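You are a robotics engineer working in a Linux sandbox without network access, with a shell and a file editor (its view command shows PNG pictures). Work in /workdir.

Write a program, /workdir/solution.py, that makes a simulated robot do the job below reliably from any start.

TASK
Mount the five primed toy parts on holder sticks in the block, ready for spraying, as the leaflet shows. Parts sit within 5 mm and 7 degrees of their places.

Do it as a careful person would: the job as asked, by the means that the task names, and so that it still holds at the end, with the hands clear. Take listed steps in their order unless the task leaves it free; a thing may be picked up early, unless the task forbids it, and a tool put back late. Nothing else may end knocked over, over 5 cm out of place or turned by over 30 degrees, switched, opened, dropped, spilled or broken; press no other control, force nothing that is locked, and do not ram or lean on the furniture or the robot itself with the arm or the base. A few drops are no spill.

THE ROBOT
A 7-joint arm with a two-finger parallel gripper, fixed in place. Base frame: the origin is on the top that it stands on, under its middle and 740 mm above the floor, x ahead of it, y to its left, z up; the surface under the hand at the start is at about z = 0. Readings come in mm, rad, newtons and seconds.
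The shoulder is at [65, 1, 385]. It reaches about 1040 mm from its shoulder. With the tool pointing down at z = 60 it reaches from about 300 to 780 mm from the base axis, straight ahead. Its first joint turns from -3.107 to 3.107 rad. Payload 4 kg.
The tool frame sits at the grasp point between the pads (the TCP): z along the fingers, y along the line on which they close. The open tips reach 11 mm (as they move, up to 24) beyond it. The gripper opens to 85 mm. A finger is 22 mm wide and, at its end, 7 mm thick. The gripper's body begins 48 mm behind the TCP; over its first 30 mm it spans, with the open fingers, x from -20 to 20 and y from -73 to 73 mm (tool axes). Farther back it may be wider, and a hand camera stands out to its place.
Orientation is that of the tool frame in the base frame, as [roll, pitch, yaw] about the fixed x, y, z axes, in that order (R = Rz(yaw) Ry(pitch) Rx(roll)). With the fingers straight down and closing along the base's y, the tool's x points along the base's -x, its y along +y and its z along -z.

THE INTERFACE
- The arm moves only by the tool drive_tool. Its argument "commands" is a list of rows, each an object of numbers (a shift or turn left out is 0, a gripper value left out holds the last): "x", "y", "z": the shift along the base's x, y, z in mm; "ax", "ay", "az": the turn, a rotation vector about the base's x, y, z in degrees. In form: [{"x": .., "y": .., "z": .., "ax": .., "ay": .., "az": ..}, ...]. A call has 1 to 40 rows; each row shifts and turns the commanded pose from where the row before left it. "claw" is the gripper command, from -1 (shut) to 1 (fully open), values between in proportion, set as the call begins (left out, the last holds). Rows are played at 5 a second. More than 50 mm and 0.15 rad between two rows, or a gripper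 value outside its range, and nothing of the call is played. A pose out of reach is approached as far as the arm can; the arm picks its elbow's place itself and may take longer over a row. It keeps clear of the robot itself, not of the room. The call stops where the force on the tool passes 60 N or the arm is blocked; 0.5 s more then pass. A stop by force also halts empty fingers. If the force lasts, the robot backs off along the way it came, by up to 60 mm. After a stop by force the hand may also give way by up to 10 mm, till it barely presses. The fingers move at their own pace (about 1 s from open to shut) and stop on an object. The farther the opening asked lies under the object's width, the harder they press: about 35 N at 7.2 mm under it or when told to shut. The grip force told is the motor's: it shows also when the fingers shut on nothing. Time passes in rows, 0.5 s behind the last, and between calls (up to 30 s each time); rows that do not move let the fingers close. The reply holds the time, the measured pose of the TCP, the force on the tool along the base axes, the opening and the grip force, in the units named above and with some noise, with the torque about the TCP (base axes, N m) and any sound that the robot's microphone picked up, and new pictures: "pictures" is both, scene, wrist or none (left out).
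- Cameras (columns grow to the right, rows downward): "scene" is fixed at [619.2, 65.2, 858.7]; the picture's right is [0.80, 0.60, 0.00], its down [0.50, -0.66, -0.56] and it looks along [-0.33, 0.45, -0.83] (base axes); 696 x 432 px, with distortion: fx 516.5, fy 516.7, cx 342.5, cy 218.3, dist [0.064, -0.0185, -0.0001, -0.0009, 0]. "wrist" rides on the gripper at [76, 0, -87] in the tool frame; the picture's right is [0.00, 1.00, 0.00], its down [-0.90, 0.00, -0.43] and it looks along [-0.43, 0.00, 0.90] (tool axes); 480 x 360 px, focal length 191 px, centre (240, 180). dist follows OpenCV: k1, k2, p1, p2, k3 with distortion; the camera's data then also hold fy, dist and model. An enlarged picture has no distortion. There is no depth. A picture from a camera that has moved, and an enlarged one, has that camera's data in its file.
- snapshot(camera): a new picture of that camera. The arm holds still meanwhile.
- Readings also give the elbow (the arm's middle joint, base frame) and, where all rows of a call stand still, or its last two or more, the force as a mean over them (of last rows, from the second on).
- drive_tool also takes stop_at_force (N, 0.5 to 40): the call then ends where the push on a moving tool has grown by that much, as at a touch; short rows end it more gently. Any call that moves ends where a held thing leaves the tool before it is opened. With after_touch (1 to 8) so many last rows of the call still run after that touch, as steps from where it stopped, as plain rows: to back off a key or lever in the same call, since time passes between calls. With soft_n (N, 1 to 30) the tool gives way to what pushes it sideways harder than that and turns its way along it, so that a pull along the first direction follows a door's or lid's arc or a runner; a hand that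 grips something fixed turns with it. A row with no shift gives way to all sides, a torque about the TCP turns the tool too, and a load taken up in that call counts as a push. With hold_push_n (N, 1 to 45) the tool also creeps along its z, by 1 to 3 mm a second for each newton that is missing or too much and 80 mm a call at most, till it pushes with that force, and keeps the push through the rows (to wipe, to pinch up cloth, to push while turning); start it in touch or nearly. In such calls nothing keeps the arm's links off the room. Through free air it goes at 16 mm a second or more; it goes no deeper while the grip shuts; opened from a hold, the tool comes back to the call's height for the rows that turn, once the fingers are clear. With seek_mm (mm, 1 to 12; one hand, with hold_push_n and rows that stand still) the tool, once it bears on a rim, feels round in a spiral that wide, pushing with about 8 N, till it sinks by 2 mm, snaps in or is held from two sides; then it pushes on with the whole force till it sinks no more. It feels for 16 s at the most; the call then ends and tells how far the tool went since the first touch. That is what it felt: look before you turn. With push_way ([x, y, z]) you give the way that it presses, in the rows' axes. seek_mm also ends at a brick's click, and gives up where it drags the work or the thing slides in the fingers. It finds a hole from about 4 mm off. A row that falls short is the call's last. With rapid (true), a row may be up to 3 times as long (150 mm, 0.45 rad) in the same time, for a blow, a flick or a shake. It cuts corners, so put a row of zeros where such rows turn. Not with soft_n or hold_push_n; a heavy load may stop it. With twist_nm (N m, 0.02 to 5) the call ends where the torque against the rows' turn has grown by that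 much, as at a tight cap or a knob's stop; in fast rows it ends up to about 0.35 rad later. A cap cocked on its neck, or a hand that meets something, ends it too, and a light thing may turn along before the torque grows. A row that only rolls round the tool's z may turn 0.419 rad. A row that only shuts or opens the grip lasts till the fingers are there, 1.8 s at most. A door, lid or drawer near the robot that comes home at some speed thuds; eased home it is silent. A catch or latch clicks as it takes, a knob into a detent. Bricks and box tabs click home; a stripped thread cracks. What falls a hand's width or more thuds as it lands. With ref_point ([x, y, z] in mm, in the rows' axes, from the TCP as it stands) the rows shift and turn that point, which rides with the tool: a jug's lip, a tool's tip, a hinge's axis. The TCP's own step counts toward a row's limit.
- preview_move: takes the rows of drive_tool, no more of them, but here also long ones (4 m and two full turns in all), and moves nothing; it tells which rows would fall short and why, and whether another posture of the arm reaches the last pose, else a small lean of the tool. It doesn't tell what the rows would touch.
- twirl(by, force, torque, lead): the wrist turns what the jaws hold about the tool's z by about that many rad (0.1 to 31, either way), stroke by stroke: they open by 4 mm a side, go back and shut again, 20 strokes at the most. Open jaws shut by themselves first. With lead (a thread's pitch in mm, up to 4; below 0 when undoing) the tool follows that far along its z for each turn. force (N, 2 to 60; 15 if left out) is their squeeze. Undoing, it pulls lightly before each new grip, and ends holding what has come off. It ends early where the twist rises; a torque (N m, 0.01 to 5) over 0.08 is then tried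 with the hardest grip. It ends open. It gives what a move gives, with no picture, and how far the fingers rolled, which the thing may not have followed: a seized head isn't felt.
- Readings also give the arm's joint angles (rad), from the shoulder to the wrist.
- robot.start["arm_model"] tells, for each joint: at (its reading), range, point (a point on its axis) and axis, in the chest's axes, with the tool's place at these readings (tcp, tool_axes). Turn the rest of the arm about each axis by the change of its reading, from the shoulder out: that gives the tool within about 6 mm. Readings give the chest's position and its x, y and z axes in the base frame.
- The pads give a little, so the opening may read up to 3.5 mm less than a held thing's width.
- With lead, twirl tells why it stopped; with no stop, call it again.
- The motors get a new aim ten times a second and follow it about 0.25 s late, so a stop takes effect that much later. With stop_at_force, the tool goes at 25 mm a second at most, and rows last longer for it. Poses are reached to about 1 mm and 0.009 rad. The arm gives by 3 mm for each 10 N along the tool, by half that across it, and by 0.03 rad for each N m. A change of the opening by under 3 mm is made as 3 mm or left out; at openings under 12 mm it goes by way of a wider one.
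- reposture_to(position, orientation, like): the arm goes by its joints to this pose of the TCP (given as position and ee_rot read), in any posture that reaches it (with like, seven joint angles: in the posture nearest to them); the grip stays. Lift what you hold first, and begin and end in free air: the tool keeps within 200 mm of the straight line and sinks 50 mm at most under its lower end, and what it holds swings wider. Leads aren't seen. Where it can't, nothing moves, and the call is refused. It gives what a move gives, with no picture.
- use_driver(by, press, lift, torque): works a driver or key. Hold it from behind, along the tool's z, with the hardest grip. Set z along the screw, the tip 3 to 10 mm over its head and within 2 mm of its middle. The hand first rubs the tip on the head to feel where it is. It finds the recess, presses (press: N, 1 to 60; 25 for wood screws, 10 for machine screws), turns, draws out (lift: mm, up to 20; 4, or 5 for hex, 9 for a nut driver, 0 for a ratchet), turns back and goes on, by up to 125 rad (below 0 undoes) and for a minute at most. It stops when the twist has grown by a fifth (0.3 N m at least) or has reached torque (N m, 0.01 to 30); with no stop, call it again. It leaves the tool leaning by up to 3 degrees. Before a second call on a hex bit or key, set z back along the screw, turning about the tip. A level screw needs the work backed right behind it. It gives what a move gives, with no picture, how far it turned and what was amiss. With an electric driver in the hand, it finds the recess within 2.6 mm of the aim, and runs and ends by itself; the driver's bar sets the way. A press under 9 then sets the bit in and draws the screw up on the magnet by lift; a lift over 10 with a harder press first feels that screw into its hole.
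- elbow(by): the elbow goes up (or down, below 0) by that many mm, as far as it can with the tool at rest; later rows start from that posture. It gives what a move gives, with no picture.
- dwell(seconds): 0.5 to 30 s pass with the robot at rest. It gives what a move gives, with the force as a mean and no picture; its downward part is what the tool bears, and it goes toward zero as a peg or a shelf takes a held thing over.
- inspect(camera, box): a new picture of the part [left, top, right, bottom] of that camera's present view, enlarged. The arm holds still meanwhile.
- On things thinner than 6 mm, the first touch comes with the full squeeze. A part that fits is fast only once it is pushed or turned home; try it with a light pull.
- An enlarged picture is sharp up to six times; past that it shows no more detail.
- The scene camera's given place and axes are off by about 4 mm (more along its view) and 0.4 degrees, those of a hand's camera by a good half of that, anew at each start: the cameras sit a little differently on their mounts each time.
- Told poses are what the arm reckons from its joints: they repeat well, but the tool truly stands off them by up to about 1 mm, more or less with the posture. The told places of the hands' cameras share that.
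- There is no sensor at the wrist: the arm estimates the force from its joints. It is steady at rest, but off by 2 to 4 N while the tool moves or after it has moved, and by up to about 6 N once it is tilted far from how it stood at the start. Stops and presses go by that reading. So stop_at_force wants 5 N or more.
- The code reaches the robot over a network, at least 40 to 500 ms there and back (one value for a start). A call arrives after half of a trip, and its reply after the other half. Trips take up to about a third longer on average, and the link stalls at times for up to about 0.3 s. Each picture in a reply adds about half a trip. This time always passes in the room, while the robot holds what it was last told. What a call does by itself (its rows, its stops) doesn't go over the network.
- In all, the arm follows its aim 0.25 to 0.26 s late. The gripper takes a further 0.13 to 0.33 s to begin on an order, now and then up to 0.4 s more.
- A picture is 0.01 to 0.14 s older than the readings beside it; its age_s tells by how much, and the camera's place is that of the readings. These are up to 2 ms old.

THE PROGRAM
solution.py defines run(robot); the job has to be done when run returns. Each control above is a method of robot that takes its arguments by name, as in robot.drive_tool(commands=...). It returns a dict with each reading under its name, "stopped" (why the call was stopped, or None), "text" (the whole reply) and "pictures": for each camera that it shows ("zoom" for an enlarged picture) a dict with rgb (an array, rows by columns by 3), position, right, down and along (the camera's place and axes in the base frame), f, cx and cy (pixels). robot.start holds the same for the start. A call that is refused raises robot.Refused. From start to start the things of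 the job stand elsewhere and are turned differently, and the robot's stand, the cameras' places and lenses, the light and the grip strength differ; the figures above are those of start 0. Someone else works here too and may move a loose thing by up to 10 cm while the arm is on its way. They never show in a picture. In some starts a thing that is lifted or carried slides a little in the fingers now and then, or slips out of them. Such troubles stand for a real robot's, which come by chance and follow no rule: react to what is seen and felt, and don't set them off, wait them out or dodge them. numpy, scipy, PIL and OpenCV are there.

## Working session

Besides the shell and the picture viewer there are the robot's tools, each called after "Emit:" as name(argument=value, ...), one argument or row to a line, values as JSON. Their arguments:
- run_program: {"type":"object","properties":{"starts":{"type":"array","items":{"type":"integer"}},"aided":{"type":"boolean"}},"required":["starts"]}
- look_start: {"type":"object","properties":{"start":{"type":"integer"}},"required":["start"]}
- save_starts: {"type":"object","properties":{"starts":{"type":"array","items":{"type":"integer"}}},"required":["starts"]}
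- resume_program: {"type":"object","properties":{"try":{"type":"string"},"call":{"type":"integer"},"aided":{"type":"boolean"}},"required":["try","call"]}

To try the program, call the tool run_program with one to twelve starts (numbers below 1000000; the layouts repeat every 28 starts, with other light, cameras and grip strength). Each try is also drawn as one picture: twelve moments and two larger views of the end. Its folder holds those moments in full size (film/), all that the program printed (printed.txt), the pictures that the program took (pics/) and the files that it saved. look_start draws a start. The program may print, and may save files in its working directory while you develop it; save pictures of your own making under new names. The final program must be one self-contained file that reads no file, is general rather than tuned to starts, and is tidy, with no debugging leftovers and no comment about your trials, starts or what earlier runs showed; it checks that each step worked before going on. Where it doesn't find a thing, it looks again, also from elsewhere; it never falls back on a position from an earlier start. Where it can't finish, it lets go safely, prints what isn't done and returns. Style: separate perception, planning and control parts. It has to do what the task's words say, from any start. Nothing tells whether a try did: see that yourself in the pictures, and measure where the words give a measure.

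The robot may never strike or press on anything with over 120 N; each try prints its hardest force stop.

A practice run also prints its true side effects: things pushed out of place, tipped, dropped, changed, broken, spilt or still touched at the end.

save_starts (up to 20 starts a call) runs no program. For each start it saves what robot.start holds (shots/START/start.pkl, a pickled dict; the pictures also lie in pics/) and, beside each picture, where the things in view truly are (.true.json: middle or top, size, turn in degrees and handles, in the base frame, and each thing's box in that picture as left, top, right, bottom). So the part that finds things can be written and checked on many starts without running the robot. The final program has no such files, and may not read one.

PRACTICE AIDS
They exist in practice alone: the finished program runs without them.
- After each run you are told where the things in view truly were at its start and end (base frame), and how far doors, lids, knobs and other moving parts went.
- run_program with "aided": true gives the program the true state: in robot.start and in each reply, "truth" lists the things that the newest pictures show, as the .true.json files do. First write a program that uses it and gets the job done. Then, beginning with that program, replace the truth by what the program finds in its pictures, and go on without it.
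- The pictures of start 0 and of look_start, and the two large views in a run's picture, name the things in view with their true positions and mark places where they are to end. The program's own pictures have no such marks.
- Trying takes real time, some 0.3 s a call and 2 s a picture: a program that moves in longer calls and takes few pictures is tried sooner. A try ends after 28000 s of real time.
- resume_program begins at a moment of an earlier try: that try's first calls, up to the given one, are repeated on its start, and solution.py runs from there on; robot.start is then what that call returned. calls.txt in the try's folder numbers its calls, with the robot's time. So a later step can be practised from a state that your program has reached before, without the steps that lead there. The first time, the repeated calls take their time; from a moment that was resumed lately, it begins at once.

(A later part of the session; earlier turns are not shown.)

```bash
cd /workdir && ls && cat build.py && cat src/1_model.py
```

```text
__pycache__
build.py
cam.py
exp1.py
mont.py
my
pics
prof.py
runs
shots
sol.py
solution.py
src
start0
toff.py
xkin.py
xlib.py
import glob
open('sol.py','w').write('\n\n'.join(open(f).read().rstrip('\n')+'\n' for f in sorted(glob.glob('src/*.py'))))
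"""Mounts five primed toy parts on holder sticks in the block, in the leaflet's order.

The parts of this file: geometry (what the things look like), perception (where they are), planning (how the arm
gets there), control (moving it) and the job itself. Lengths are in mm, poses are 4 x 4 matrices in the base frame.
"""
from dataclasses import dataclass, field
from functools import lru_cache
from itertools import product

import cv2
import numpy as np
from scipy.spatial.transform import Rotation

# ======================================================================================================================
# Geometry
# ======================================================================================================================

UP = np.array([0.0, 0.0, 1.0])


def unit(v):
    return v / np.maximum(np.linalg.norm(v, axis=-1, keepdims=True), 1e-9)


def dot(a, b):
    return np.einsum("...i,...i->...", a, b)


def turn(vector):
    """Rotation matrices of rotation vectors."""
    vector = np.array(vector, float)
    return Rotation.from_rotvec(vector.reshape(-1, 3)).as_matrix().reshape(vector.shape[:-1] + (3, 3))


def yawed(angle):
    return turn(np.multiply.outer(angle, UP))


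def pitched(angle):
    return turn(np.multiply.outer(angle, [0.0, 1.0, 0.0]))


def aligning(a, b):
    """The smallest rotation that takes direction a to direction b."""
    axis = np.cross(a, b) + 1e-7 * np.cross(a, [0.6, 0.8, 0.0])
    return turn(unit(axis) * np.arccos(np.clip(dot(a, b), -1, 1))[..., None])


def degrees_between(a, b):
    return np.degrees(np.arccos(np.clip(dot(a, b), -1, 1)))


def pose_of(place=(0, 0, 0), rotation=np.eye(3)):
    place, rotation = np.asarray(place, float), np.asarray(rotation, float)
    pose = np.zeros(np.broadcast_shapes(place.shape[:-1], rotation.shape[:-2]) + (4, 4))
    pose[..., :3, :3], pose[..., :3, 3], pose[..., 3, 3] = rotation, place, 1
    return pose


def place_of(pose):
    return pose[..., :3, 3]


def axis_of(pose):
    return pose[..., :3, 2]


def yaw_of(pose):
    return np.arctan2(pose[1, 0], pose[0, 0])


def shifted(pose, by):
    return pose_of(place_of(pose) + by, pose[..., :3, :3])


def inverse(pose):
    back = np.swapaxes(pose[..., :3, :3], -1, -2)
    return pose_of(-np.einsum("...ij,...j->...i", back, place_of(pose)), back)


def carried(pose, points):
    """Points (n, 3) of a frame in the frame's parent, for one pose or a stack of them."""
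    return np.asarray(points) @ np.swapaxes(pose[..., :3, :3], -1, -2) + place_of(pose)[..., None, :]


def pose_error(pose, target):
    """The shift and the rotation vector that lead from one pose to another."""
    return place_of(target) - place_of(pose), Rotation.from_matrix(target[:3, :3] @ pose[:3, :3].T).as_rotvec()


@dataclass
class Box:
    frame: np.ndarray
    low: tuple
    high: tuple

    def moved(self, pose):
        return Box(pose @ self.frame, self.low, self.high)

    def grown(self, by):
        return Box(self.frame, np.subtract(self.low, by), np.add(self.high, by))

    def distance(self, points):
        """Signed distance of points from the box."""
        local = (points - place_of(self.frame)) @ self.frame[:3, :3]
        beyond = np.maximum(self.low - local, local - self.high)
        return np.linalg.norm(np.maximum(beyond, 0), axis=-1) + np.minimum(beyond.max(-1), 0)

    def entry(self, origin, rays):
        """How far along each ray the box begins; infinite where the ray misses it."""
        start = (origin - place_of(self.frame)) @ self.frame[:3, :3]
        rays = rays @ self.frame[:3, :3] + 1e-9
        a, b = (self.low - start) / rays, (self.high - start) / rays
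        near, far = np.minimum(a, b).max(-1), np.maximum(a, b).min(-1)
        return np.where((near < far) & (near > 0), near, np.inf)

    def rim_points(self, pitch):
        """Points along the twelve edges."""
        ticks = [np.linspace(a, b, int((b - a) / pitch) + 2) for a, b in zip(self.low, self.high)]
        points = np.array(list(product(*ticks)))
        on_faces = (np.isclose(points, self.low) | np.isclose(points, self.high)).sum(1)
        return carried(self.frame, points[on_faces >= 2])


def box(x, y, z, frame=np.eye(4)):
    return Box(frame, *np.array([sorted(x), sorted(y), sorted(z)], float).T)


class Lathe:
    """A turned thing. Its frame lies in the middle of its foot, with z along its axis."""

    def __init__(self, name, profile, marks, waist, balls, lying_tilt):
        self.name = name
        self.profile = np.array(profile, float)  # (radius, height), from the foot to the top
        self.marks = marks  # circles that show on an end face: (radius, height, the way the face looks)
        self.waist = waist  # the height at which it is gripped or rests when it lies
        self.balls = np.array(balls, float)  # (height, radius) of balls that cover it
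        self.lying_tilt = np.radians(lying_tilt)
        self.length = self.profile[-1, 1]
        self.width = 2 * self.radius_at(waist)

    def radius_at(self, height):
        return np.interp(height, self.profile[:, 1], self.profile[:, 0], left=0, right=0)

    def depth_under(self, axis):
        """How far the thing reaches below its frame when its axis points that way."""
        rise = axis[..., 2:]
        return (self.profile[:, 0] * np.sqrt(np.maximum(1 - rise ** 2, 0)) - self.profile[:, 1] * rise).max(-1)


def holder_stick(name, length):
    rod = length - 20
    profile = [(2.3, 0), (4, 2), (4, rod), (9, rod), (9, rod + 3), (7, rod + 3), (7, rod + 15), (4.7, length)]
    balls = [(h, 4.3) for h in np.arange(3, rod, 4)] + [(rod + 2, 9.2), (rod + 8, 7.5), (rod + 14, 7.5)]
    return Lathe(name, profile, [(4.7, length, 1)], rod - 25, balls, 90 - np.degrees(5 / rod))


LONG = holder_stick("long stick", 120)
SHORT = holder_stick("short stick", 82)
HEAD = Lathe(
    "head",
    [(11.0, 0), (13.8, 1.3), (16.1, 3), (18.2, 5), (19.7, 7), (20.8, 9), (21.6, 11), (22.2, 13), (22.5, 16),
     (21.9, 19), (20.6, 22), (19.0, 25), (17.0, 28), (14.3, 31), (11.6, 33), (9.2, 35), (7.0, 37), (4.5, 40), (2.0, 44)],
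    [(7.3, 0, -1), (2.0, 44, 1)], 16, [(18, 22.5), (36, 9)], 112)
BODY = Lathe(
    "body",
    [(12.0, 0), (15.0, 1.7), (17.3, 4), (18.8, 7), (19.7, 10), (20.3, 14), (20.5, 18), (20.0, 22), (18.9, 26),
     (17.6, 30), (15.9, 34), (13.4, 38), (10.5, 41), (7.0, 43), (5.8, 43.3), (5.8, 46), (7.3, 46), (7.3, 49)],
    [(7.3, 0, -1), (7.3, 49, 1)], 17, [(16, 20.5), (28, 18), (44, 9)], 105)
STICKS, PARTS = (LONG, SHORT), (HEAD, BODY)
KIT = {LONG: 3, SHORT: 2, BODY: 2, HEAD: 3}  # how many of each, in the leaflet's order
HOLDER = {LONG: LONG, SHORT: SHORT, HEAD: LONG, BODY: SHORT}
CORK_LENGTH = 17


class Slab:
    """A thing with flat faces, given by a box in its frame, and the holes in the box's top."""

    def __init__(self, name, solid, holes=(), top_only=True):
        self.name, self.solid, self.holes, self.top_only = name, solid, np.array(holes, float), top_only


BOARD_TOP = 12.0
SADDLE_HEIGHT = 25.0  # of the axis of a stick that lies in the rack
HOLE_RADIUS, HOLE_DEPTH = 4.4, 25.0
HOLES = {LONG: [(-70, 22, 0), (0, 22, 0), (70, 22, 0)], SHORT: [(-35, -22, 0), (35, -22, 0)]}
BOARD = Slab("board", box((-340, 340), (-145, 145), (-BOARD_TOP, 0)))
BLOCK = Slab("block", box((-105, 105), (-45, 45), (-40, 0)), HOLES[LONG] + HOLES[SHORT], top_only=False)
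BLOCK_TOP = BOARD_TOP + 40
LEAFLET = Slab("leaflet", box((-210, 210), (0, 297), (-110, 0), pose_of(rotation=turn([np.radians(62), 0, 0]))))
WALL_GAP = 240  # free room past the board's end that is far from the rack
TABLE = box((-3000, 3000), (-3000, 3000), (-100, 0))
STAND = [box((-100, 130), (-130, 230), (0, 108)), box((-120, -25), (125, 225), (0, 1200))]
ARM_BASE = box((8, 112), (-52, 52), (0, 450))


@dataclass(eq=False)
class Thing:
    kind: object
    pose: np.ndarray
    match: float = 0.0  # the share of its outline that the pictures bear out

    @property
    def middle(self):
        return place_of(self.pose) + axis_of(self.pose) * self.kind.waist

    @property
    def solid(self):
        return self.kind.solid.moved(self.pose)

    def balls(self):
        return np.c_[place_of(self.pose) + np.outer(self.kind.balls[:, 0], axis_of(self.pose)), self.kind.balls[:, 1]]


@dataclass
class World:
    """What is known of the workplace."""
    board: Thing
    leaflet: Thing = None
    block: Thing = None
    wall: Box = None
    saddles: np.ndarray = field(default_factory=lambda: np.zeros((0, 4)))  # as balls
    loose: list = field(default_factory=list)
    mounted: dict = field(default_factory=dict)  # (kind, number of the hole) -> thing

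    def seat(self, kind, hole):
        """Where the foot of a thing belongs."""
        stick = HOLDER[kind]
        rise = 0 if kind is stick else stick.length - CORK_LENGTH
        return carried(self.block.pose, HOLES[stick])[hole] + UP * (rise - HOLE_DEPTH)

    def floor_at(self, points):
        """The height of the board or the table under points."""
        flat = np.asarray(points) * [1, 1, 0] + UP
        return np.where(self.board.solid.distance(flat) < 0, BOARD_TOP, 0.0)


def finger_reach(opening):
    """How far the finger tips stand beyond the TCP."""
    return np.interp(opening, [0, 25, 40, 55, 70, 85], [24.5, 24.3, 23.0, 20.5, 16.5, 11.0])


def hand_boxes(opening, closing_to=None):
    """The fingers and the rest of the hand as boxes in the tool frame."""
    inner, tip = opening / 2, finger_reach(opening)
    end = tip if closing_to is None else finger_reach(closing_to)
    widest = max(66, inner + 31)
    fingers, rest = [], [
        box((-20, 20), (-42, 42), (-100, -48)), box((-38, 38), (-38, 38), (-310, -98)),
        box((-56, -30), (-25, 25), (-121, -84)), box((30, 76), (-50, 50), (-170, -138))]
    for side in (-1, 1):
        fingers += [box((-11, 11), (side * inner, side * (inner + 7)), (tip - 38, end)),
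                    box((-11, 11), (side * (inner + 7), side * (inner + 14)), (tip - 38, end - 6))]
        rest += [box((-14, 14), (side * inner, side * (inner + 31)), (tip - 58, tip - 38)),
                 box((-20, 20), (side * 8, side * (inner + 12)), (-80, tip - 58)),
                 box((-14, 14), (side * 20, side * (widest + inner + 31) / 2), (-50, tip - 58)),
                 box((-14, 14), (side * 20, side * widest), (-95, -50))]
    return fingers, rest


HAND_CAMERA_BOX = box((30, 97), (-14, 14), (-126, -84))
HAND_CAMERA = pose_of((76, 0, -87), np.array([[0, 1, 0], [-0.9026, 0, -0.4305], [-0.4305, 0, 0.9026]]).T)
```

```bash
cd /workdir && cat src/3_planning.py && cat toff.py
```

```text
# ======================================================================================================================
# Planning
# ======================================================================================================================

class Kinematics:
    """The arm's joints: exact from angles to poses, and close to exact from poses to angles."""
    UPPER_ARM, FOREARM, HAND = 420.8, 314.3, 309.5
    SWIVELS = np.radians([0, -20, 20, -40, 40, -60, 60])

    def __init__(self, start):
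        model, chest = start["arm_model"], np.array(start["chest position"])
        self.at, self.axes = np.array(model["at"]), unit(np.array(model["axis"]))
        self.points = np.array(model["point"]) + chest
        self.tool = pose_of(np.array(model["tcp"]) + chest, np.array(model["tool_axes"]).T)
        self.low, self.high = np.array(model["range"]).T
        self.shoulder = np.append(self.points[0, :2], self.points[1, 2])

    def forward(self, angles):
        """The tool's pose, and a point and the axis of each joint."""
        so_far, points, axes = np.eye(4), [], []
        for i, (point, axis) in enumerate(zip(self.points, self.axes)):
            rotation = turn(np.multiply.outer(angles[..., i] - self.at[i], axis))
            so_far = so_far @ pose_of(point - rotation @ point, rotation)
            points.append(carried(so_far, [point])[..., 0, :])
            axes.append(so_far[..., :3, :3] @ axis)
        return so_far @ self.tool, np.stack(points, -2), np.stack(axes, -2)

    def links(self, angles):
        """The tool's pose, the elbow and the wrist."""
        tool, points, _ = self.forward(angles)
        return tool, points[..., 3, :], place_of(tool) - self.HAND * axis_of(tool)

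    def postures(self, poses):
        """For each pose, the angles (n, k, 7) of k postures, what each costs, their elbows and the wrist."""
        wrist = place_of(poses) - self.HAND * axis_of(poses)
        way = unit(wrist - self.shoulder)[:, None]
        span = np.linalg.norm(wrist - self.shoulder, axis=-1)[:, None]
        a, b = self.UPPER_ARM, self.FOREARM
        bend = np.arccos(np.clip((span ** 2 - a * a - b * b) / (2 * a * b), -1, 1))
        lean = np.arccos(np.clip((span ** 2 + a * a - b * b) / (2 * a * span), -1, 1))[..., None]
        above = unit(UP - way * way[..., 2:])
        out = above * np.cos(self.SWIVELS)[:, None] + np.cross(way, above) * np.sin(self.SWIVELS)[:, None]
        upper = way * np.cos(lean) + out * np.sin(lean)
        elbow = self.shoulder + a * upper
        side = np.where(dot(upper[..., :2], way[..., :2]) < 0, -1, 1)
        q1, q2 = np.arctan2(side * upper[..., 1], side * upper[..., 0]), side * np.arccos(upper[..., 2])
        frame = yawed(q1) @ pitched(q2)
        fore = np.einsum("nkji,nkj->nki", frame, wrist[:, None] - elbow)
        q3, q4 = -np.arctan2(fore[..., 1], fore[..., 0]), bend + 0 * q1
        rest = np.swapaxes(frame @ yawed(-q3) @ pitched(q4), -1, -2) @ poses[:, None, :3, :3] @ yawed(np.pi)
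        angles = np.concatenate([np.stack([
            q1, q2, q3, q4, -np.arctan2(s * rest[..., 1, 2], s * rest[..., 0, 2]),
            s * np.arccos(np.clip(rest[..., 2, 2], -1, 1)), -np.arctan2(s * rest[..., 2, 1], -s * rest[..., 2, 0]),
        ], -1) for s in (1, -1)], 1)
        room = np.minimum(angles - self.low, self.high - angles) * [1, 1, 1, 2, 1, 1, 1]
        room[..., 3] = np.minimum(room[..., 3], (angles[..., 3] - 0.2) * 0.7)
        cost = (np.tile(self.SWIVELS, 2) ** 2 + 8 * (np.maximum(0.45 - room, 0) ** 2).sum(-1)
                + 6 * np.maximum(0.3 - abs(angles[..., 5]), 0) ** 2)
        return angles, np.where(room.min(-1) > 0.08, cost, np.inf), np.tile(elbow, (1, 2, 1)), wrist

    def solve(self, angles, target, whole_pose=True):
        """Angles near the given ones that bring the tool to the target, or only its TCP there, by the big joints."""
        angles = angles.copy()
        rows, joints = (6, list(range(7))) if whole_pose else (3, [0, 1, 2, 3])
        for _ in range(8):
            tool, points, axes = self.forward(angles)
            shift, rotation = pose_error(tool, target)
            jacobian = np.vstack([np.cross(axes, place_of(tool) - points).T / 300, axes.T])[:rows, joints]
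            damping = (1e-3 if whole_pose else 3e-2) * np.eye(rows)
            step = jacobian.T @ np.linalg.solve(jacobian @ jacobian.T + damping, np.r_[shift / 300, rotation][:rows])
            angles[joints] += step / max(1, abs(step).max() / 0.3)
            angles = np.clip(angles, self.low + 0.03, self.high - 0.03)
        return angles


@lru_cache(maxsize=None)
def hand_model(opening, closing_to):
    """The hand's boxes with a margin on all but the fingers, and points on the fingers and on the rest."""
    fingers, rest = hand_boxes(opening, closing_to)
    rest = [b.grown(3) for b in rest + [HAND_CAMERA_BOX]]
    return (fingers + rest, np.vstack([b.rim_points(12) for b in fingers]), np.vstack([b.rim_points(30) for b in rest]))


def nearest(boxes, points):
    return np.min([b.distance(points) for b in boxes], 0)


class Space:
    """The things in the arm's way, and how far a pose keeps from them."""

    def __init__(self, world, without=()):
        self.floors = [TABLE, world.board.solid] + ([world.block.solid] if world.block else [])
        self.tall = STAND + ([world.leaflet.solid.grown(8)] if world.leaflet else []) + ([world.wall] if world.wall else [])
        things = [t for t in world.loose + list(world.mounted.values()) if t not in without]
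        self.balls = np.vstack([world.saddles] + [t.balls() for t in things])

    def hand_room(self, poses, opening, closing_to=None):
        """The room under the finger tips, and the least room anywhere else round the hand."""
        boxes, finger_points, other_points = hand_model(round(opening), closing_to and round(closing_to))
        fingers, others = carried(poses, finger_points), carried(poses, other_points)
        room = np.minimum(nearest(self.tall + [ARM_BASE], fingers).min(-1),
                          nearest(self.floors + self.tall + [ARM_BASE], others).min(-1))
        if len(self.balls):
            room = np.minimum(room, (nearest(boxes, carried(inverse(poses), self.balls[:, :3])) - self.balls[:, 3]).min(-1))
        return nearest(self.floors, fingers).min(-1), room

    def arm_room(self, shoulder, elbow, wrist):
        along = np.linspace(0, 1, 8)[:, None]
        elbow, wrist = elbow[..., None, :], wrist[..., None, :]
        points = np.concatenate([shoulder + (elbow - shoulder) * along[2:], elbow + (wrist - elbow) * along], -2)
        return nearest(self.floors + self.tall, points).min(-1) - 62

    def thing_room(self, kind, poses):
        """The room round a thing of that kind: from the floors, and from all else."""
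        centres, radii = carried(poses, np.outer(kind.balls[:, 0], UP)), kind.balls[:, 1]
        room = (nearest(self.tall + [ARM_BASE], centres) - radii).min(-1)
        if len(self.balls):
            gaps = np.linalg.norm(centres[..., None, :] - self.balls[:, :3], axis=-1) - self.balls[:, 3]
            room = np.minimum(room, (gaps.min(-1) - radii).min(-1))
        return (nearest(self.floors, centres) - radii).min(-1), room


@dataclass
class Stance:
    """A tool pose, with the pose from which it is approached and the arm's angles there."""
    cost: float
    pose: np.ndarray
    hover: np.ndarray
    angles: np.ndarray


@dataclass
class Grasp:
    stance: Stance
    thing: Thing

    @property
    def in_hand(self):
        return inverse(self.stance.pose) @ self.thing.pose


def open_width(kind):
    """The opening with which a thing is approached and left."""
    return 26.0 if kind in STICKS else kind.width + 13


class Planner:
    PICK_HOVER = 55.0
    SPINS = yawed(np.radians(np.arange(0, 360, 10)))

    def __init__(self, kinematics):
        self.kinematics = kinematics

    def stances(self, space, poses, hovers, opening, near, extra=0.0, closing_to=None, keep=1):
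        """The best few of the tool poses that the arm can take up, coming from their hovers."""
        _, cost, elbow, wrist = self.kinematics.postures(poses)
        angles, hover_cost, hover_elbow, hover_wrist = self.kinematics.postures(hovers)
        cost = cost + hover_cost + 0.12 * abs(angles - near).sum(-1) + np.reshape(extra, (-1, 1))
        order = np.argsort(cost.min(1))[:np.isfinite(cost.min(1)).sum()]
        found = []
        for batch in np.split(order, range(48, len(order), 48)):
            if not len(batch) or (len(found) >= keep and found[keep - 1].cost <= cost[batch[0]].min()):
                break
            tips, room = space.hand_room(poses[batch], opening, closing_to)
            arm = np.minimum(space.arm_room(self.kinematics.shoulder, elbow[batch], wrist[batch, None]),
                             space.arm_room(self.kinematics.shoulder, hover_elbow[batch], hover_wrist[batch, None]))
            total = cost[batch] + np.where(arm > 5, np.maximum(1 - arm / 40, 0), np.inf)
            total += np.where((tips > 1) & (room > 1), 3 * np.maximum(1 - room / 12, 0) ** 2, np.inf)[:, None]
            for i, options in zip(batch, total):
                if np.isfinite(options.min()) and min(space.hand_room(hovers[i], opening)) > 6:
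                    found.append(Stance(options.min(), poses[i], hovers[i], angles[i, options.argmin()]))
            found.sort(key=lambda s: s.cost)
        return found[:keep]

    def viewpoint(self, space, target, distance, opening, near, slants=(0, 20, 35), headings=range(0, 360, 20)):
        """A stance from which the hand camera looks down at the target, slanting by one of the given degrees."""
        slant, heading, lean = np.array(list(product(slants, headings, (1, -1))), float).T
        rotation = yawed(np.radians(heading)) @ turn(np.outer(np.pi + np.radians(slant) * lean, [1, 0, 0]))
        poses = pose_of(target - distance * rotation[..., 2], rotation) @ inverse(HAND_CAMERA)
        found = self.stances(space, poses, poses, opening, near, extra=abs(slant - slants[0]) / 30)
        return found[0] if found else None

    def grasps(self, world, thing, near, keep=150):
        """Ways to take hold of a thing where it is, best first."""
        kind, axis = thing.kind, axis_of(thing.pose)
        is_stick = kind in STICKS
        first = np.arctan2(axis[1], axis[0]) + np.pi / 2
        heading, slope, tilt = np.array(list(product(
            first + np.radians(np.arange(0, 360, 15)), np.radians([0, -8, 8, -16, 16, -24, 24] if is_stick else [0]),
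            np.radians(np.arange(-70, 71, 5 if is_stick else 10))))).T
        closing = np.c_[np.cos(heading) * np.cos(slope), np.sin(heading) * np.cos(slope), np.sin(slope)]
        skew = abs(90 - degrees_between(closing, axis))
        if is_stick:
            closing = unit(closing - np.outer(closing @ axis, axis))
        down = unit(closing * closing[:, 2:] - UP)
        z = down * np.cos(tilt)[:, None] + np.cross(closing, down) * np.sin(tilt)[:, None]
        rotation = np.stack([np.cross(closing, z), closing, z], -1)
        extra = 3 * abs(slope) + (0 if is_stick else skew / 15 + 0.5 * tilt ** 2)
        usable = (skew < 7.6) & (degrees_between(z, -axis) < 76) if is_stick else skew < 62
        rotation, extra = rotation[usable], extra[usable]
        poses, costs = [], []
        for height in self.grip_heights(kind):
            at = pose_of(place_of(thing.pose) + axis * height, rotation)
            depth = self.grip_depth(world, kind, at)
            poses.append(shifted(at, -axis_of(at) * depth[:, None]))
            costs.append(extra + self.shallow_cost(kind, depth, rotation, axis) + abs(height - kind.waist) / 60)
        poses, costs = np.concatenate(poses), np.concatenate(costs)
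        straight_up, drawn_back = shifted(poses, UP * self.PICK_HOVER), shifted(poses, -axis_of(poses) * self.PICK_HOVER)
        found = self.stances(Space(world, [thing]), np.concatenate([poses, poses]), np.concatenate([straight_up, drawn_back]),
                             open_width(kind), near, np.r_[costs, costs + 1], kind.width, keep)
        return [Grasp(stance, thing) for stance in found]

    @staticmethod
    def grip_heights(kind):
        return kind.waist + np.array([-24, -12, -6, -3, 0, 3, 7]) if kind in STICKS else [kind.waist]

    @staticmethod
    def grip_depth(world, kind, at):
        """How far beyond the TCP the gripped spot lies when the fingers reach as deep as the floor lets them."""
        fingers, _ = hand_boxes(open_width(kind), kind.width)
        corners = carried(at, np.vstack([b.rim_points(100) for b in fingers]))
        floor = world.floor_at(place_of(at)[0])
        needed = (floor + (2.0 if kind in STICKS else 3.5) - corners[..., 2].min(-1)) / -axis_of(at)[:, 2]
        return np.maximum(needed, 8.0)

    @staticmethod
    def shallow_cost(kind, depth, rotation, axis):
        """The cost of holding a thing near the rim of the pads."""
        inside = finger_reach(kind.width) - depth
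        if kind in PARTS:
            return np.where(inside > 3, np.maximum(10 - inside, 0) / 5, np.inf)
        across = abs(rotation[..., 2] @ axis)
        corner = inside * np.sqrt(1 - across ** 2) + 11 * across
        return np.where(corner > 4.5, np.maximum(11 - corner, 0) / 2.5, np.inf)

    def placing(self, space, kind, in_hand, poses, hover, near, extra=0.0):
        """The best stance that puts the held thing in one of the poses."""
        tools = poses @ inverse(in_hand)
        found = self.stances(space, tools, shifted(tools, UP * hover), open_width(kind), near, extra, kind.width)
        return found[0] if found else None

    def mounting(self, world, kind, hole, in_hand, near, without=()):
        """The best stance that mounts the held thing; a stick may be let go a little above the hole's bottom."""
        gaps = np.array([1, 4, 7, 10] if kind in STICKS else [1])
        poses = pose_of(world.seat(kind, hole) + np.outer(gaps, UP)[:, None], self.SPINS).reshape(-1, 4, 4)
        return self.placing(Space(world, without), kind, in_hand, poses, 55, near, np.repeat(gaps - 1, len(self.SPINS)) / 8)

    def best_pair(self, grasps, follow_up):
        """The grasp that costs least together with what follows it, and that stance."""
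        best, known = (np.inf, None, None), {}
        for grasp in grasps:
            if grasp.stance.cost >= best[0]:
                break
            key = tuple(np.round(np.r_[axis_of(grasp.in_hand) * 30, place_of(grasp.in_hand) / 2]))
            if key not in known:
                known[key] = follow_up(grasp)
            if known[key] and grasp.stance.cost + known[key].cost < best[0]:
                best = (grasp.stance.cost + known[key].cost, grasp, known[key])
        return best
import json,pickle,time,sys,numpy as np
from sol import *
np.set_printoptions(precision=2,suppress=True,linewidth=170)
NAMES={'long holder stick':LONG,'short holder stick':SHORT,'primed toy head':HEAD,'primed toy body':BODY}
def truth_of(i):
    a=json.load(open(f'/workdir/shots/{i}/pics/000_scene.true.json'))['things']; b=json.load(open(f'/workdir/shots/{i}/pics/000_wrist.true.json'))['things']
    return a+[x for x in b if x['name'] not in [y['name'] for y in a]]
def world_of(t):
    g=lambda n:[x for x in t if n in x['name']]
    L=sorted(g('long'),key=lambda x:0); ya=np.radians(L[0]['yaw']-90); d=np.array([np.cos(ya),np.sin(ya),0])
    c=np.mean([x['centre'] for x in L],0)+210*d; c[2]=12
    w=World(Thing(BOARD,pose_of(c,yawed(ya))))
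    w.wall=box((340+WALL_GAP,2000),(-2000,2000),(-100,2000),w.board.pose)
    b=g('block')[0]; w.block=Thing(BLOCK,pose_of(np.add(b['centre'],[0,0,20]),yawed(np.radians(b['yaw']))))
    if g('leaflet'):
        l=g('leaflet')[0]; R=yawed(np.radians(l['yaw'])); w.leaflet=Thing(LEAFLET,pose_of(np.array(l['centre'])*[1,1,0]-R[:,1]*96.5,R))
    else:
        R=yawed(ya); w.leaflet=Thing(LEAFLET,pose_of(c*[1,1,0]+R[:,1]*205,R))
    sad=[]
    for x in t:
        k=NAMES.get(x['name'])
        if k in STICKS:
            w.loose.append(Thing(k,pose_of(np.array(x['centre'])+d*k.length/2,aligning(UP,-d))))
            for h in (10.5,k.length-25.5):
                for s in (-6,6): sad.append([*(place_of(w.loose[-1].pose)-d*h+np.cross(UP,d)*s-UP*5.5),5.5])
        elif k:
            ax=UP if not x['tilt'] else turn([0,np.radians(x['tilt']),0])@UP
            w.loose.append(Thing(k,pose_of(np.array(x['centre'])-ax*k.length/2,aligning(UP,ax))))
    w.saddles=np.array(sad)
    return w
if __name__=='__main__':
  for i in map(int,sys.argv[1:]):
    s=pickle.load(open(f'shots/{i}/start.pkl','rb')); K=Kinematics(s); P=Planner(K); w=world_of(truth_of(i)); q=np.array(s['joint angles'])
    t0=time.time(); out=[]
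    for kind,n in KIT.items():
        for hole in sorted(range(n),key=lambda h:-np.linalg.norm(w.seat(kind,h)[:2])):
            res=[]
            for th in [t for t in w.loose if t.kind is kind]:
                gs=P.grasps(w,th,q)
                res.append((*P.best_pair(gs,lambda g:P.mounting(w,kind,hole,g.in_hand,g.stance.angles,[th])),th,len(gs)))
            c,g,m,th,ng=min(res,key=lambda r:r[0])
            if g: out.append(f"{kind.name[0].upper()}{c:.1f}({degrees_between(axis_of(g.stance.pose),-UP):.0f}/{degrees_between(axis_of(m.pose),-UP):.0f})"); q=m.angles
            else: out.append(f'{kind.name[0].upper()}-FAIL{ng}{th.middle.round()}')
            w.loose.remove(th); w.mounted[kind,hole]=Thing(kind,pose_of(w.seat(kind,hole)))
    print(i,f'{time.time()-t0:.0f}s',' '.join(out),flush=True)
```

```bash
cd /workdir && cat solution.py | head -120; cat xlib.py | head -120; cat cam.py; cat mont.py; ls runs; ls shots/16/pics
```

```text
import sys; sys.path.insert(0,'/workdir')
from xlib import *
def run(robot):
    s0=pickle.load(open('/workdir/shots/16/start.pkl','rb'))
    a=A(robot); a.m=Model(s0); a.scene=s0['pictures']['scene']
    a.up(robot.dwell(seconds=.5))
    def tr(name):
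        r=robot.snapshot(camera='scene'); print('   TRUE',[(t['centre'],t['tilt'],t['foot_top_z']) for t in things(r,name)])
    hole=np.array([331,432.5,52.])
    a.grip(25,1); a.show(); tr('long')
    a.go(a.p-a.R[:,2]*50); a.go(a.p+[0,0,60]); tr('long')
    H=np.array([480,463,12.])
    R=tilted(90,0,True); R=tilted(90,0,False)
    R=frame(-Z,[0,1,0])
    a.grip(60,1)
    hop(a,H+[0,0,140],R,2)
    p=H+[0,0,16+11]
    a.go(p+[0,0,30],R,rest=1); a.go(p,R,step=10,rest=2); a.show(); a.zoom('wrist',H+[0,0,20],45)
    a.grip(0); a.show('grip'); tr('head')
    a.go(a.p+[0,0,150],R); a.show(); tr('head'); a.zoom('wrist',a.p+[0,0,-10],45)
    top=np.array([331,432.5,147.])
    a.go(top+[0,0,27+8],R,rest=3); a.show(); a.zoom('wrist',top,40); a.zoom('scene',top,60); tr('head')
    a.up(robot.dwell(seconds=.5)); a.show()
    for i in range(8):
        a.go(a.p+[0,0,-4],R,step=2,rest=3,stop_at_force=20); a.show('down'); tr('head')
        if a.last['stopped'] or a.last['force'][2]>22: break
    a.zoom('wrist',top,40); a.zoom('scene',top,60); tr('long')
    a.grip(60); a.show(); a.go(a.p+[0,0,60]); tr('head'); tr('long'); a.zoom('scene',top,60); a.zoom('wrist',top,40)
import numpy as np, json, pickle
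from scipy.spatial.transform import Rotation as Rot
np.set_printoptions(precision=2,suppress=True,linewidth=160)
Z=np.array([0,0,1.])
def unit(v): v=np.asarray(v,float); return v/np.linalg.norm(v)
def frame(z,x):
    z=unit(z); x=unit(np.asarray(x,float)-z*np.dot(x,z)); return np.column_stack([x,np.cross(z,x),z])
def tilted(az,tilt,cam_up=True):
    a=np.radians(az); t=np.radians(tilt); h=np.array([np.cos(a),np.sin(a),0])
    z=h*np.sin(t)-Z*np.cos(t); x=h*np.cos(t)+Z*np.sin(t)
    return frame(z,x if cam_up else -x)
class A:
    def __init__(s,robot):
        s.r=robot; s.up(robot.start)
    def up(s,r):
        s.last=r
        if 'position' in r:
            s.p=np.array(r['position'],float); s.R=Rot.from_euler('xyz',r['ee_rot']).as_matrix(); s.q=np.array(r['joint angles'])
        return r
    def show(s,tag=''):
        r=s.last
        print(tag,'t',r.get('time_s'),'p',s.p,'q',s.q,'F',r.get('force'),'T',r.get('ft_torque'),'o',r.get('opening'),r.get('grasp_force'),'STOP' if r['stopped'] else '',r['stopped'] or '')
    def rows(s,p,R,step=40,ang=0.13):
        d=np.asarray(p,float)-s.p; w=Rot.from_matrix(R@s.R.T).as_rotvec()
        n=int(max(1,np.ceil(np.linalg.norm(d)/step),np.ceil(np.linalg.norm(w)/ang)))
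        d=d/n; w=np.degrees(w)/n
        return [dict(x=d[0],y=d[1],z=d[2],ax=w[0],ay=w[1],az=w[2]) for _ in range(n)]
    def go(s,p,R=None,step=40,claw=None,rest=0,**kw):
        R=s.R if R is None else R
        rows=s.rows(p,R,step)+[dict(x=0.) for _ in range(rest)]
        if claw is not None: kw['claw']=claw
        s.up(s.r.drive_tool(commands=rows,**kw))
        s.err=(np.asarray(p)-s.p,np.degrees(Rot.from_matrix(R@s.R.T).as_rotvec()))
        return s.last
    def grip(s,mm,n=1):
        return s.up(s.r.drive_tool(commands=[dict(x=0.)]*n,claw=float(np.clip(mm/42.5-1,-1,1))))
    def zoom(s,cam,pt,half):
        pic=s.cam[cam] if hasattr(s,'cam') else None
        if cam=='scene':
            c=s.r.start['pictures']['scene'] if not hasattr(s,'scene') else s.scene
            pos=c['position']; M=np.array([c['right'],c['down'],c['along']]); f,cx,cy=c['f'],c['cx'],c['cy']; W,H=696,432
        else:
            pos=s.p+s.R@[76,0,-87]; M=np.array([[0,1,0],[-.9026,0,-.4305],[-.4305,0,.9026]])@s.R.T; f,cx,cy=191,240,180; W,H=480,360
        v=M@(np.asarray(pt)-pos); u=v[:2]/v[2]*f+[cx,cy]; h=half/v[2]*f
        b=[max(0,u[0]-h*W/H),max(0,u[1]-h),min(W,u[0]+h*W/H),min(H,u[1]+h)]
        return s.r.inspect(camera=cam,box=[int(round(x)) for x in b])['pictures']['zoom']
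def things(r,name): return [t for t in (r['truth']['things'] if isinstance(r['truth'],dict) else r['truth']) if name in t['name']]
from xkin import best
def rep(a,p,R,tag='rep'):
    q=best(p,R,a.q); print('like',q)
    a.up(a.r.reposture_to(position=[float(x) for x in p],orientation=[float(x) for x in Rot.from_matrix(R).as_euler('xyz')],like=[float(x) for x in q])); a.show(tag)
def extra(r):
    keys=('time_s','position','ee_rot','force','ft_torque','opening','grasp_force','joint angles','elbow','chest','joints allow')
    return [l for l in r['text'].split('\n') if not l.startswith(keys)]
from xkin import Model
def hop(a,p,R,n=3,lift=0):
    m=a.m; q1=m.refine(best(p,R,a.q),np.asarray(p,float),R); q0=a.q.copy(); p0=a.p.copy()
    print('fk err',m.fk(a.q)[0]-a.p,'to',q1)
    for k in range(1,n+1):
        q=q0+(q1-q0)*k/n; pp,RR=m.fk(q)[:2]
        if k<n:
            q=m.refine_p(q,p0+(p-p0)*k/n+[0,0,lift]); pp,RR=m.fk(q)[:2]
        else: pp,RR=p,R
        a.up(a.r.reposture_to(position=[float(x) for x in pp],orientation=[float(x) for x in Rot.from_matrix(RR).as_euler('xyz')],like=[float(x) for x in q])); a.show('hop'); print('    dq',a.q-q,'dp',a.p-pp)
import numpy as np, cv2, json, pickle
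def load(path):
    d=json.load(open(path.replace('.png','.json'))); d={k:(np.array(v) if isinstance(v,list) else v) for k,v in d.items()}
    d['rgb']=cv2.imread(path)[:,:,::-1].copy(); return d
def proj(p,X):
    M=np.array([p['right'],p['down'],p['along']]); v=(np.asarray(X,float)-p['position'])@M.T
    x=v[...,0]/v[...,2]; y=v[...,1]/v[...,2]
    if 'dist' in p:
        k1,k2,p1,p2,k3=p['dist']; r=x*x+y*y; k=1+k1*r+k2*r*r
        x,y=x*k+2*p1*x*y+p2*(r+2*x*x),y*k+p1*(r+2*y*y)+2*p2*x*y
    return np.stack([x*p['f']+p['cx'],y*p.get('fy',p['f'])+p['cy']],-1)
def ray(p,u):
    M=np.array([p['right'],p['down'],p['along']])
    if 'dist' in p:
        K=np.array([[p['f'],0,p['cx']],[0,p['fy'],p['cy']],[0,0,1]]); x,y=cv2.undistortPoints(np.array([[u]],float),K,p['dist'])[0,0]
    else: x,y=(u[0]-p['cx'])/p['f'],(u[1]-p['cy'])/p['f']
    d=np.array([x,y,1])@M; return d/np.linalg.norm(d)
def plane(p,o,ex,ey,xr,yr,s,grid=10):
    xs=np.arange(xr[0],xr[1],1/s); ys=np.arange(yr[0],yr[1],1/s)
    X=o+xs[None,:,None]*ex+ys[:,None,None]*ey
    u=proj(p,X).astype(np.float32)-0.5
    im=cv2.remap(p['rgb'][:,:,::-1],u[...,0],u[...,1],cv2.INTER_CUBIC).copy()
    if grid:
        ov=im.copy()
        for x in range(int(np.ceil(xr[0]/grid))*grid,xr[1],grid):
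            c=int((x-xr[0])*s); cv2.line(ov,(c,0),(c,len(ys)),(255,255,0) if x%(5*grid)==0 else (0,255,0),1)
            if x%(2*grid)==0: cv2.putText(im,str(x),(c+1,10),0,.33,(255,0,0)); cv2.putText(ov,str(x),(c+1,10),0,.33,(255,0,0))
        for y in range(int(np.ceil(yr[0]/grid))*grid,yr[1],grid):
            c=int((y-yr[0])*s); cv2.line(ov,(0,c),(len(xs),c),(255,255,0) if y%(5*grid)==0 else (0,255,0),1)
            if y%(2*grid)==0: cv2.putText(im,str(y),(0,c-1),0,.33,(255,0,0)); cv2.putText(ov,str(y),(0,c-1),0,.33,(255,0,0))
        im=cv2.addWeighted(im,.7,ov,.3,0)
    return im
import sys,cv2,numpy as np
def mont(files,cols,out,scale=1):
    ims=[cv2.imread(f) if isinstance(f,str) else f for f in files]
    h=max(i.shape[0] for i in ims); w=max(i.shape[1] for i in ims)
    ims=[cv2.copyMakeBorder(i,0,h-i.shape[0],0,w-i.shape[1],cv2.BORDER_CONSTANT) for i in ims]
    while len(ims)%cols: ims.append(ims[0]*0)
    m=np.vstack([np.hstack(ims[i:i+cols]) for i in range(0,len(ims),cols)])
    if scale!=1: m=cv2.resize(m,None,fx=scale,fy=scale,interpolation=cv2.INTER_AREA if scale<1 else cv2.INTER_CUBIC)
    cv2.imwrite(out,m)
if __name__=='__main__':
    mont(sys.argv[3:],int(sys.argv[2]),sys.argv[1])
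003_start27
004_start27
005_start16
006_start16
007_start16
008_start16
009_start16
010_start16
011_start16
012_start16
013_start16
000_scene.json
000_scene.png
000_scene.true.json
000_wrist.json
000_wrist.png
000_wrist.true.json
```

View /workdir/shots/16/pics/000_scene.png

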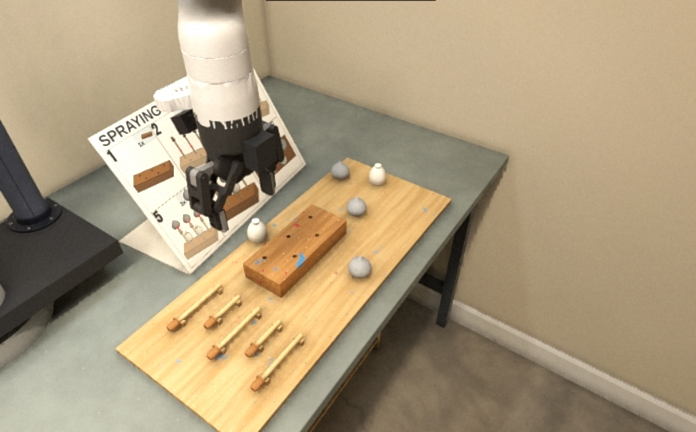

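```bash
cd /workdir && python3 mont.py my/m1.png 3 $(for i in 0 3 6 8 9 12 15 21 26; do echo shots/$i/pics/000_scene.png; done) && ls runs/013_start16/pics runs/012_start16/pics runs/011_start16/pics runs/004_start27/pics | head -150 | tr '\n' ' '; cat shots/16/pics/000_scene.true.json | head -c 1500; cat shots/16/pics/000_scene.json
```

```text
runs/004_start27/pics: 000_scene.json 000_scene.png 000_wrist.json 000_wrist.png 001_zoom.json 001_zoom.png 002_zoom.json 002_zoom.png 003_zoom.json 003_zoom.png 004_zoom.json 004_zoom.png 005_zoom.json 005_zoom.png 006_zoom.json 006_zoom.png 007_zoom.json 007_zoom.png 008_zoom.json 008_zoom.png 009_zoom.json 009_zoom.png 010_zoom.json 010_zoom.png 011_zoom.json 011_zoom.png 012_zoom.json 012_zoom.png  runs/011_start16/pics: 000_scene.json 000_scene.png 000_wrist.json 000_wrist.png 006_zoom.json 006_zoom.png 010_scene.json 010_scene.png 016_zoom.json 016_zoom.png 018_zoom.json 018_zoom.png 019_zoom.json 019_zoom.png 020_scene.json 020_scene.png 024_zoom.json 024_zoom.png 025_scene.json 025_scene.png  runs/012_start16/pics: 000_scene.json 000_scene.png 000_wrist.json 000_wrist.png 006_zoom.json 006_zoom.png 010_scene.json 010_scene.png 016_zoom.json 016_zoom.png 018_zoom.json 018_zoom.png 019_zoom.json 019_zoom.png 020_scene.json 020_scene.png 024_zoom.json 024_zoom.png 025_scene.json 025_scene.png  runs/013_start16/pics: 026_scene.json 026_scene.png 029_scene.json 029_scene.png 032_scene.json 032_scene.png 039_zoom.json 039_zoom.png 042_scene.json 042_scene.png 044_scene.json 044_scene.png 045_zoom.json 045_zoom.png 047_zoom.json 047_zoom.png 048_zoom.json 048_zoom.png 049_scene.json 049_scene.png 052_scene.json 052_scene.png 054_scene.json 054_scene.png 056_scene.json 056_scene.png 058_scene.json 058_scene.png 060_scene.json 060_scene.png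 062_scene.json 062_scene.png 064_scene.json 064_scene.png 066_scene.json 066_scene.png 067_zoom.json 067_zoom.png 068_zoom.json 068_zoom.png 069_scene.json 069_scene.png 072_scene.json 072_scene.png 073_scene.json 073_scene.png 074_zoom.json 074_zoom.png 075_zoom.json 075_zoom.png {"time_s": 0.0, "things": [{"name": "stick block", "centre": [353.0, 433.0, 32.0], "size": [210.0, 90.0, 40.0], "yaw": 90.0, "tilt": 0, "foot_top_z": [12.0, 52.0], "box": [242, 204, 346, 298]}, {"name": "long holder stick", "centre": [481.0, 222.0, 25.0], "size": [18.0, 18.0, 120.0], "yaw": 180.0, "tilt": 90, "foot_top_z": [14.0, 36.0], "box": [250, 333, 304, 392]}, {"name": "long holder stick", "centre": [385.0, 223.0, 25.0], "size": [18.0, 18.0, 120.0], "yaw": 180.0, "tilt": 90, "foot_top_z": [14.0, 36.0], "box": [206, 307, 261, 360]}, {"name": "long holder stick", "centre": [289.0, 224.0, 25.0], "size": [18.0, 18.0, 120.0], "yaw": 180.0, "tilt": 90, "foot_top_z": [14.0, 36.0], "box": [166, 284, 222, 331]}, {"name": "short holder stick", "centre": [433.0, 242.0, 25.0], "size": [18.0, 18.0, 82.0], "yaw": 180.0, "tilt": 90, "foot_top_z": [14.0, 36.0], "box": [244, 320, 281, 358]}, {"name": "short holder stick", "centre": [337.0, 242.0, 25.0], "size": [18.0, 18.0, 82.0], "yaw": 180.0, "tilt": 90, "foot_top_z": [14.0, 36.0], "box": [204, 295, 241, 329]}, {"name": "primed toy head", "centre": [480.0, 463.0, 34.0], "size": [45.0, 45.0, 44.0], "yaw": -31.0, "tilt": 0, "foot_top_z": [12.0, 56.0], "box": [348, 256, 371, 279]}, {"name": "primed toy head", "centre": [377.0, 608.0, 34.0], "size": [45.0, 45.0, 44.0], "yaw": 58.0, "tilt": 0, "foot_top_z": [12.0, 56.0], "box": [346, 196, 366, 217]}, {"name": "primed toy head", "centre": [272.0, 697.0, 34.0], "size": [45.0, 45.0, 44.0], "y{"position": [815.7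, -72.1, 719.5], "right": [0.8251, 0.565, 0.0], "down": [0.3803, -0.5553, -0.7396], "along": [-0.4179, 0.6102, -0.6731], "f": 484.1, "cx": 342.5, "cy": 218.3, "fy": 484.2, "dist": [0.064, -0.0185, -0.0001, -0.0009, 0], "model": "radial", "age_s": 0.034}
```

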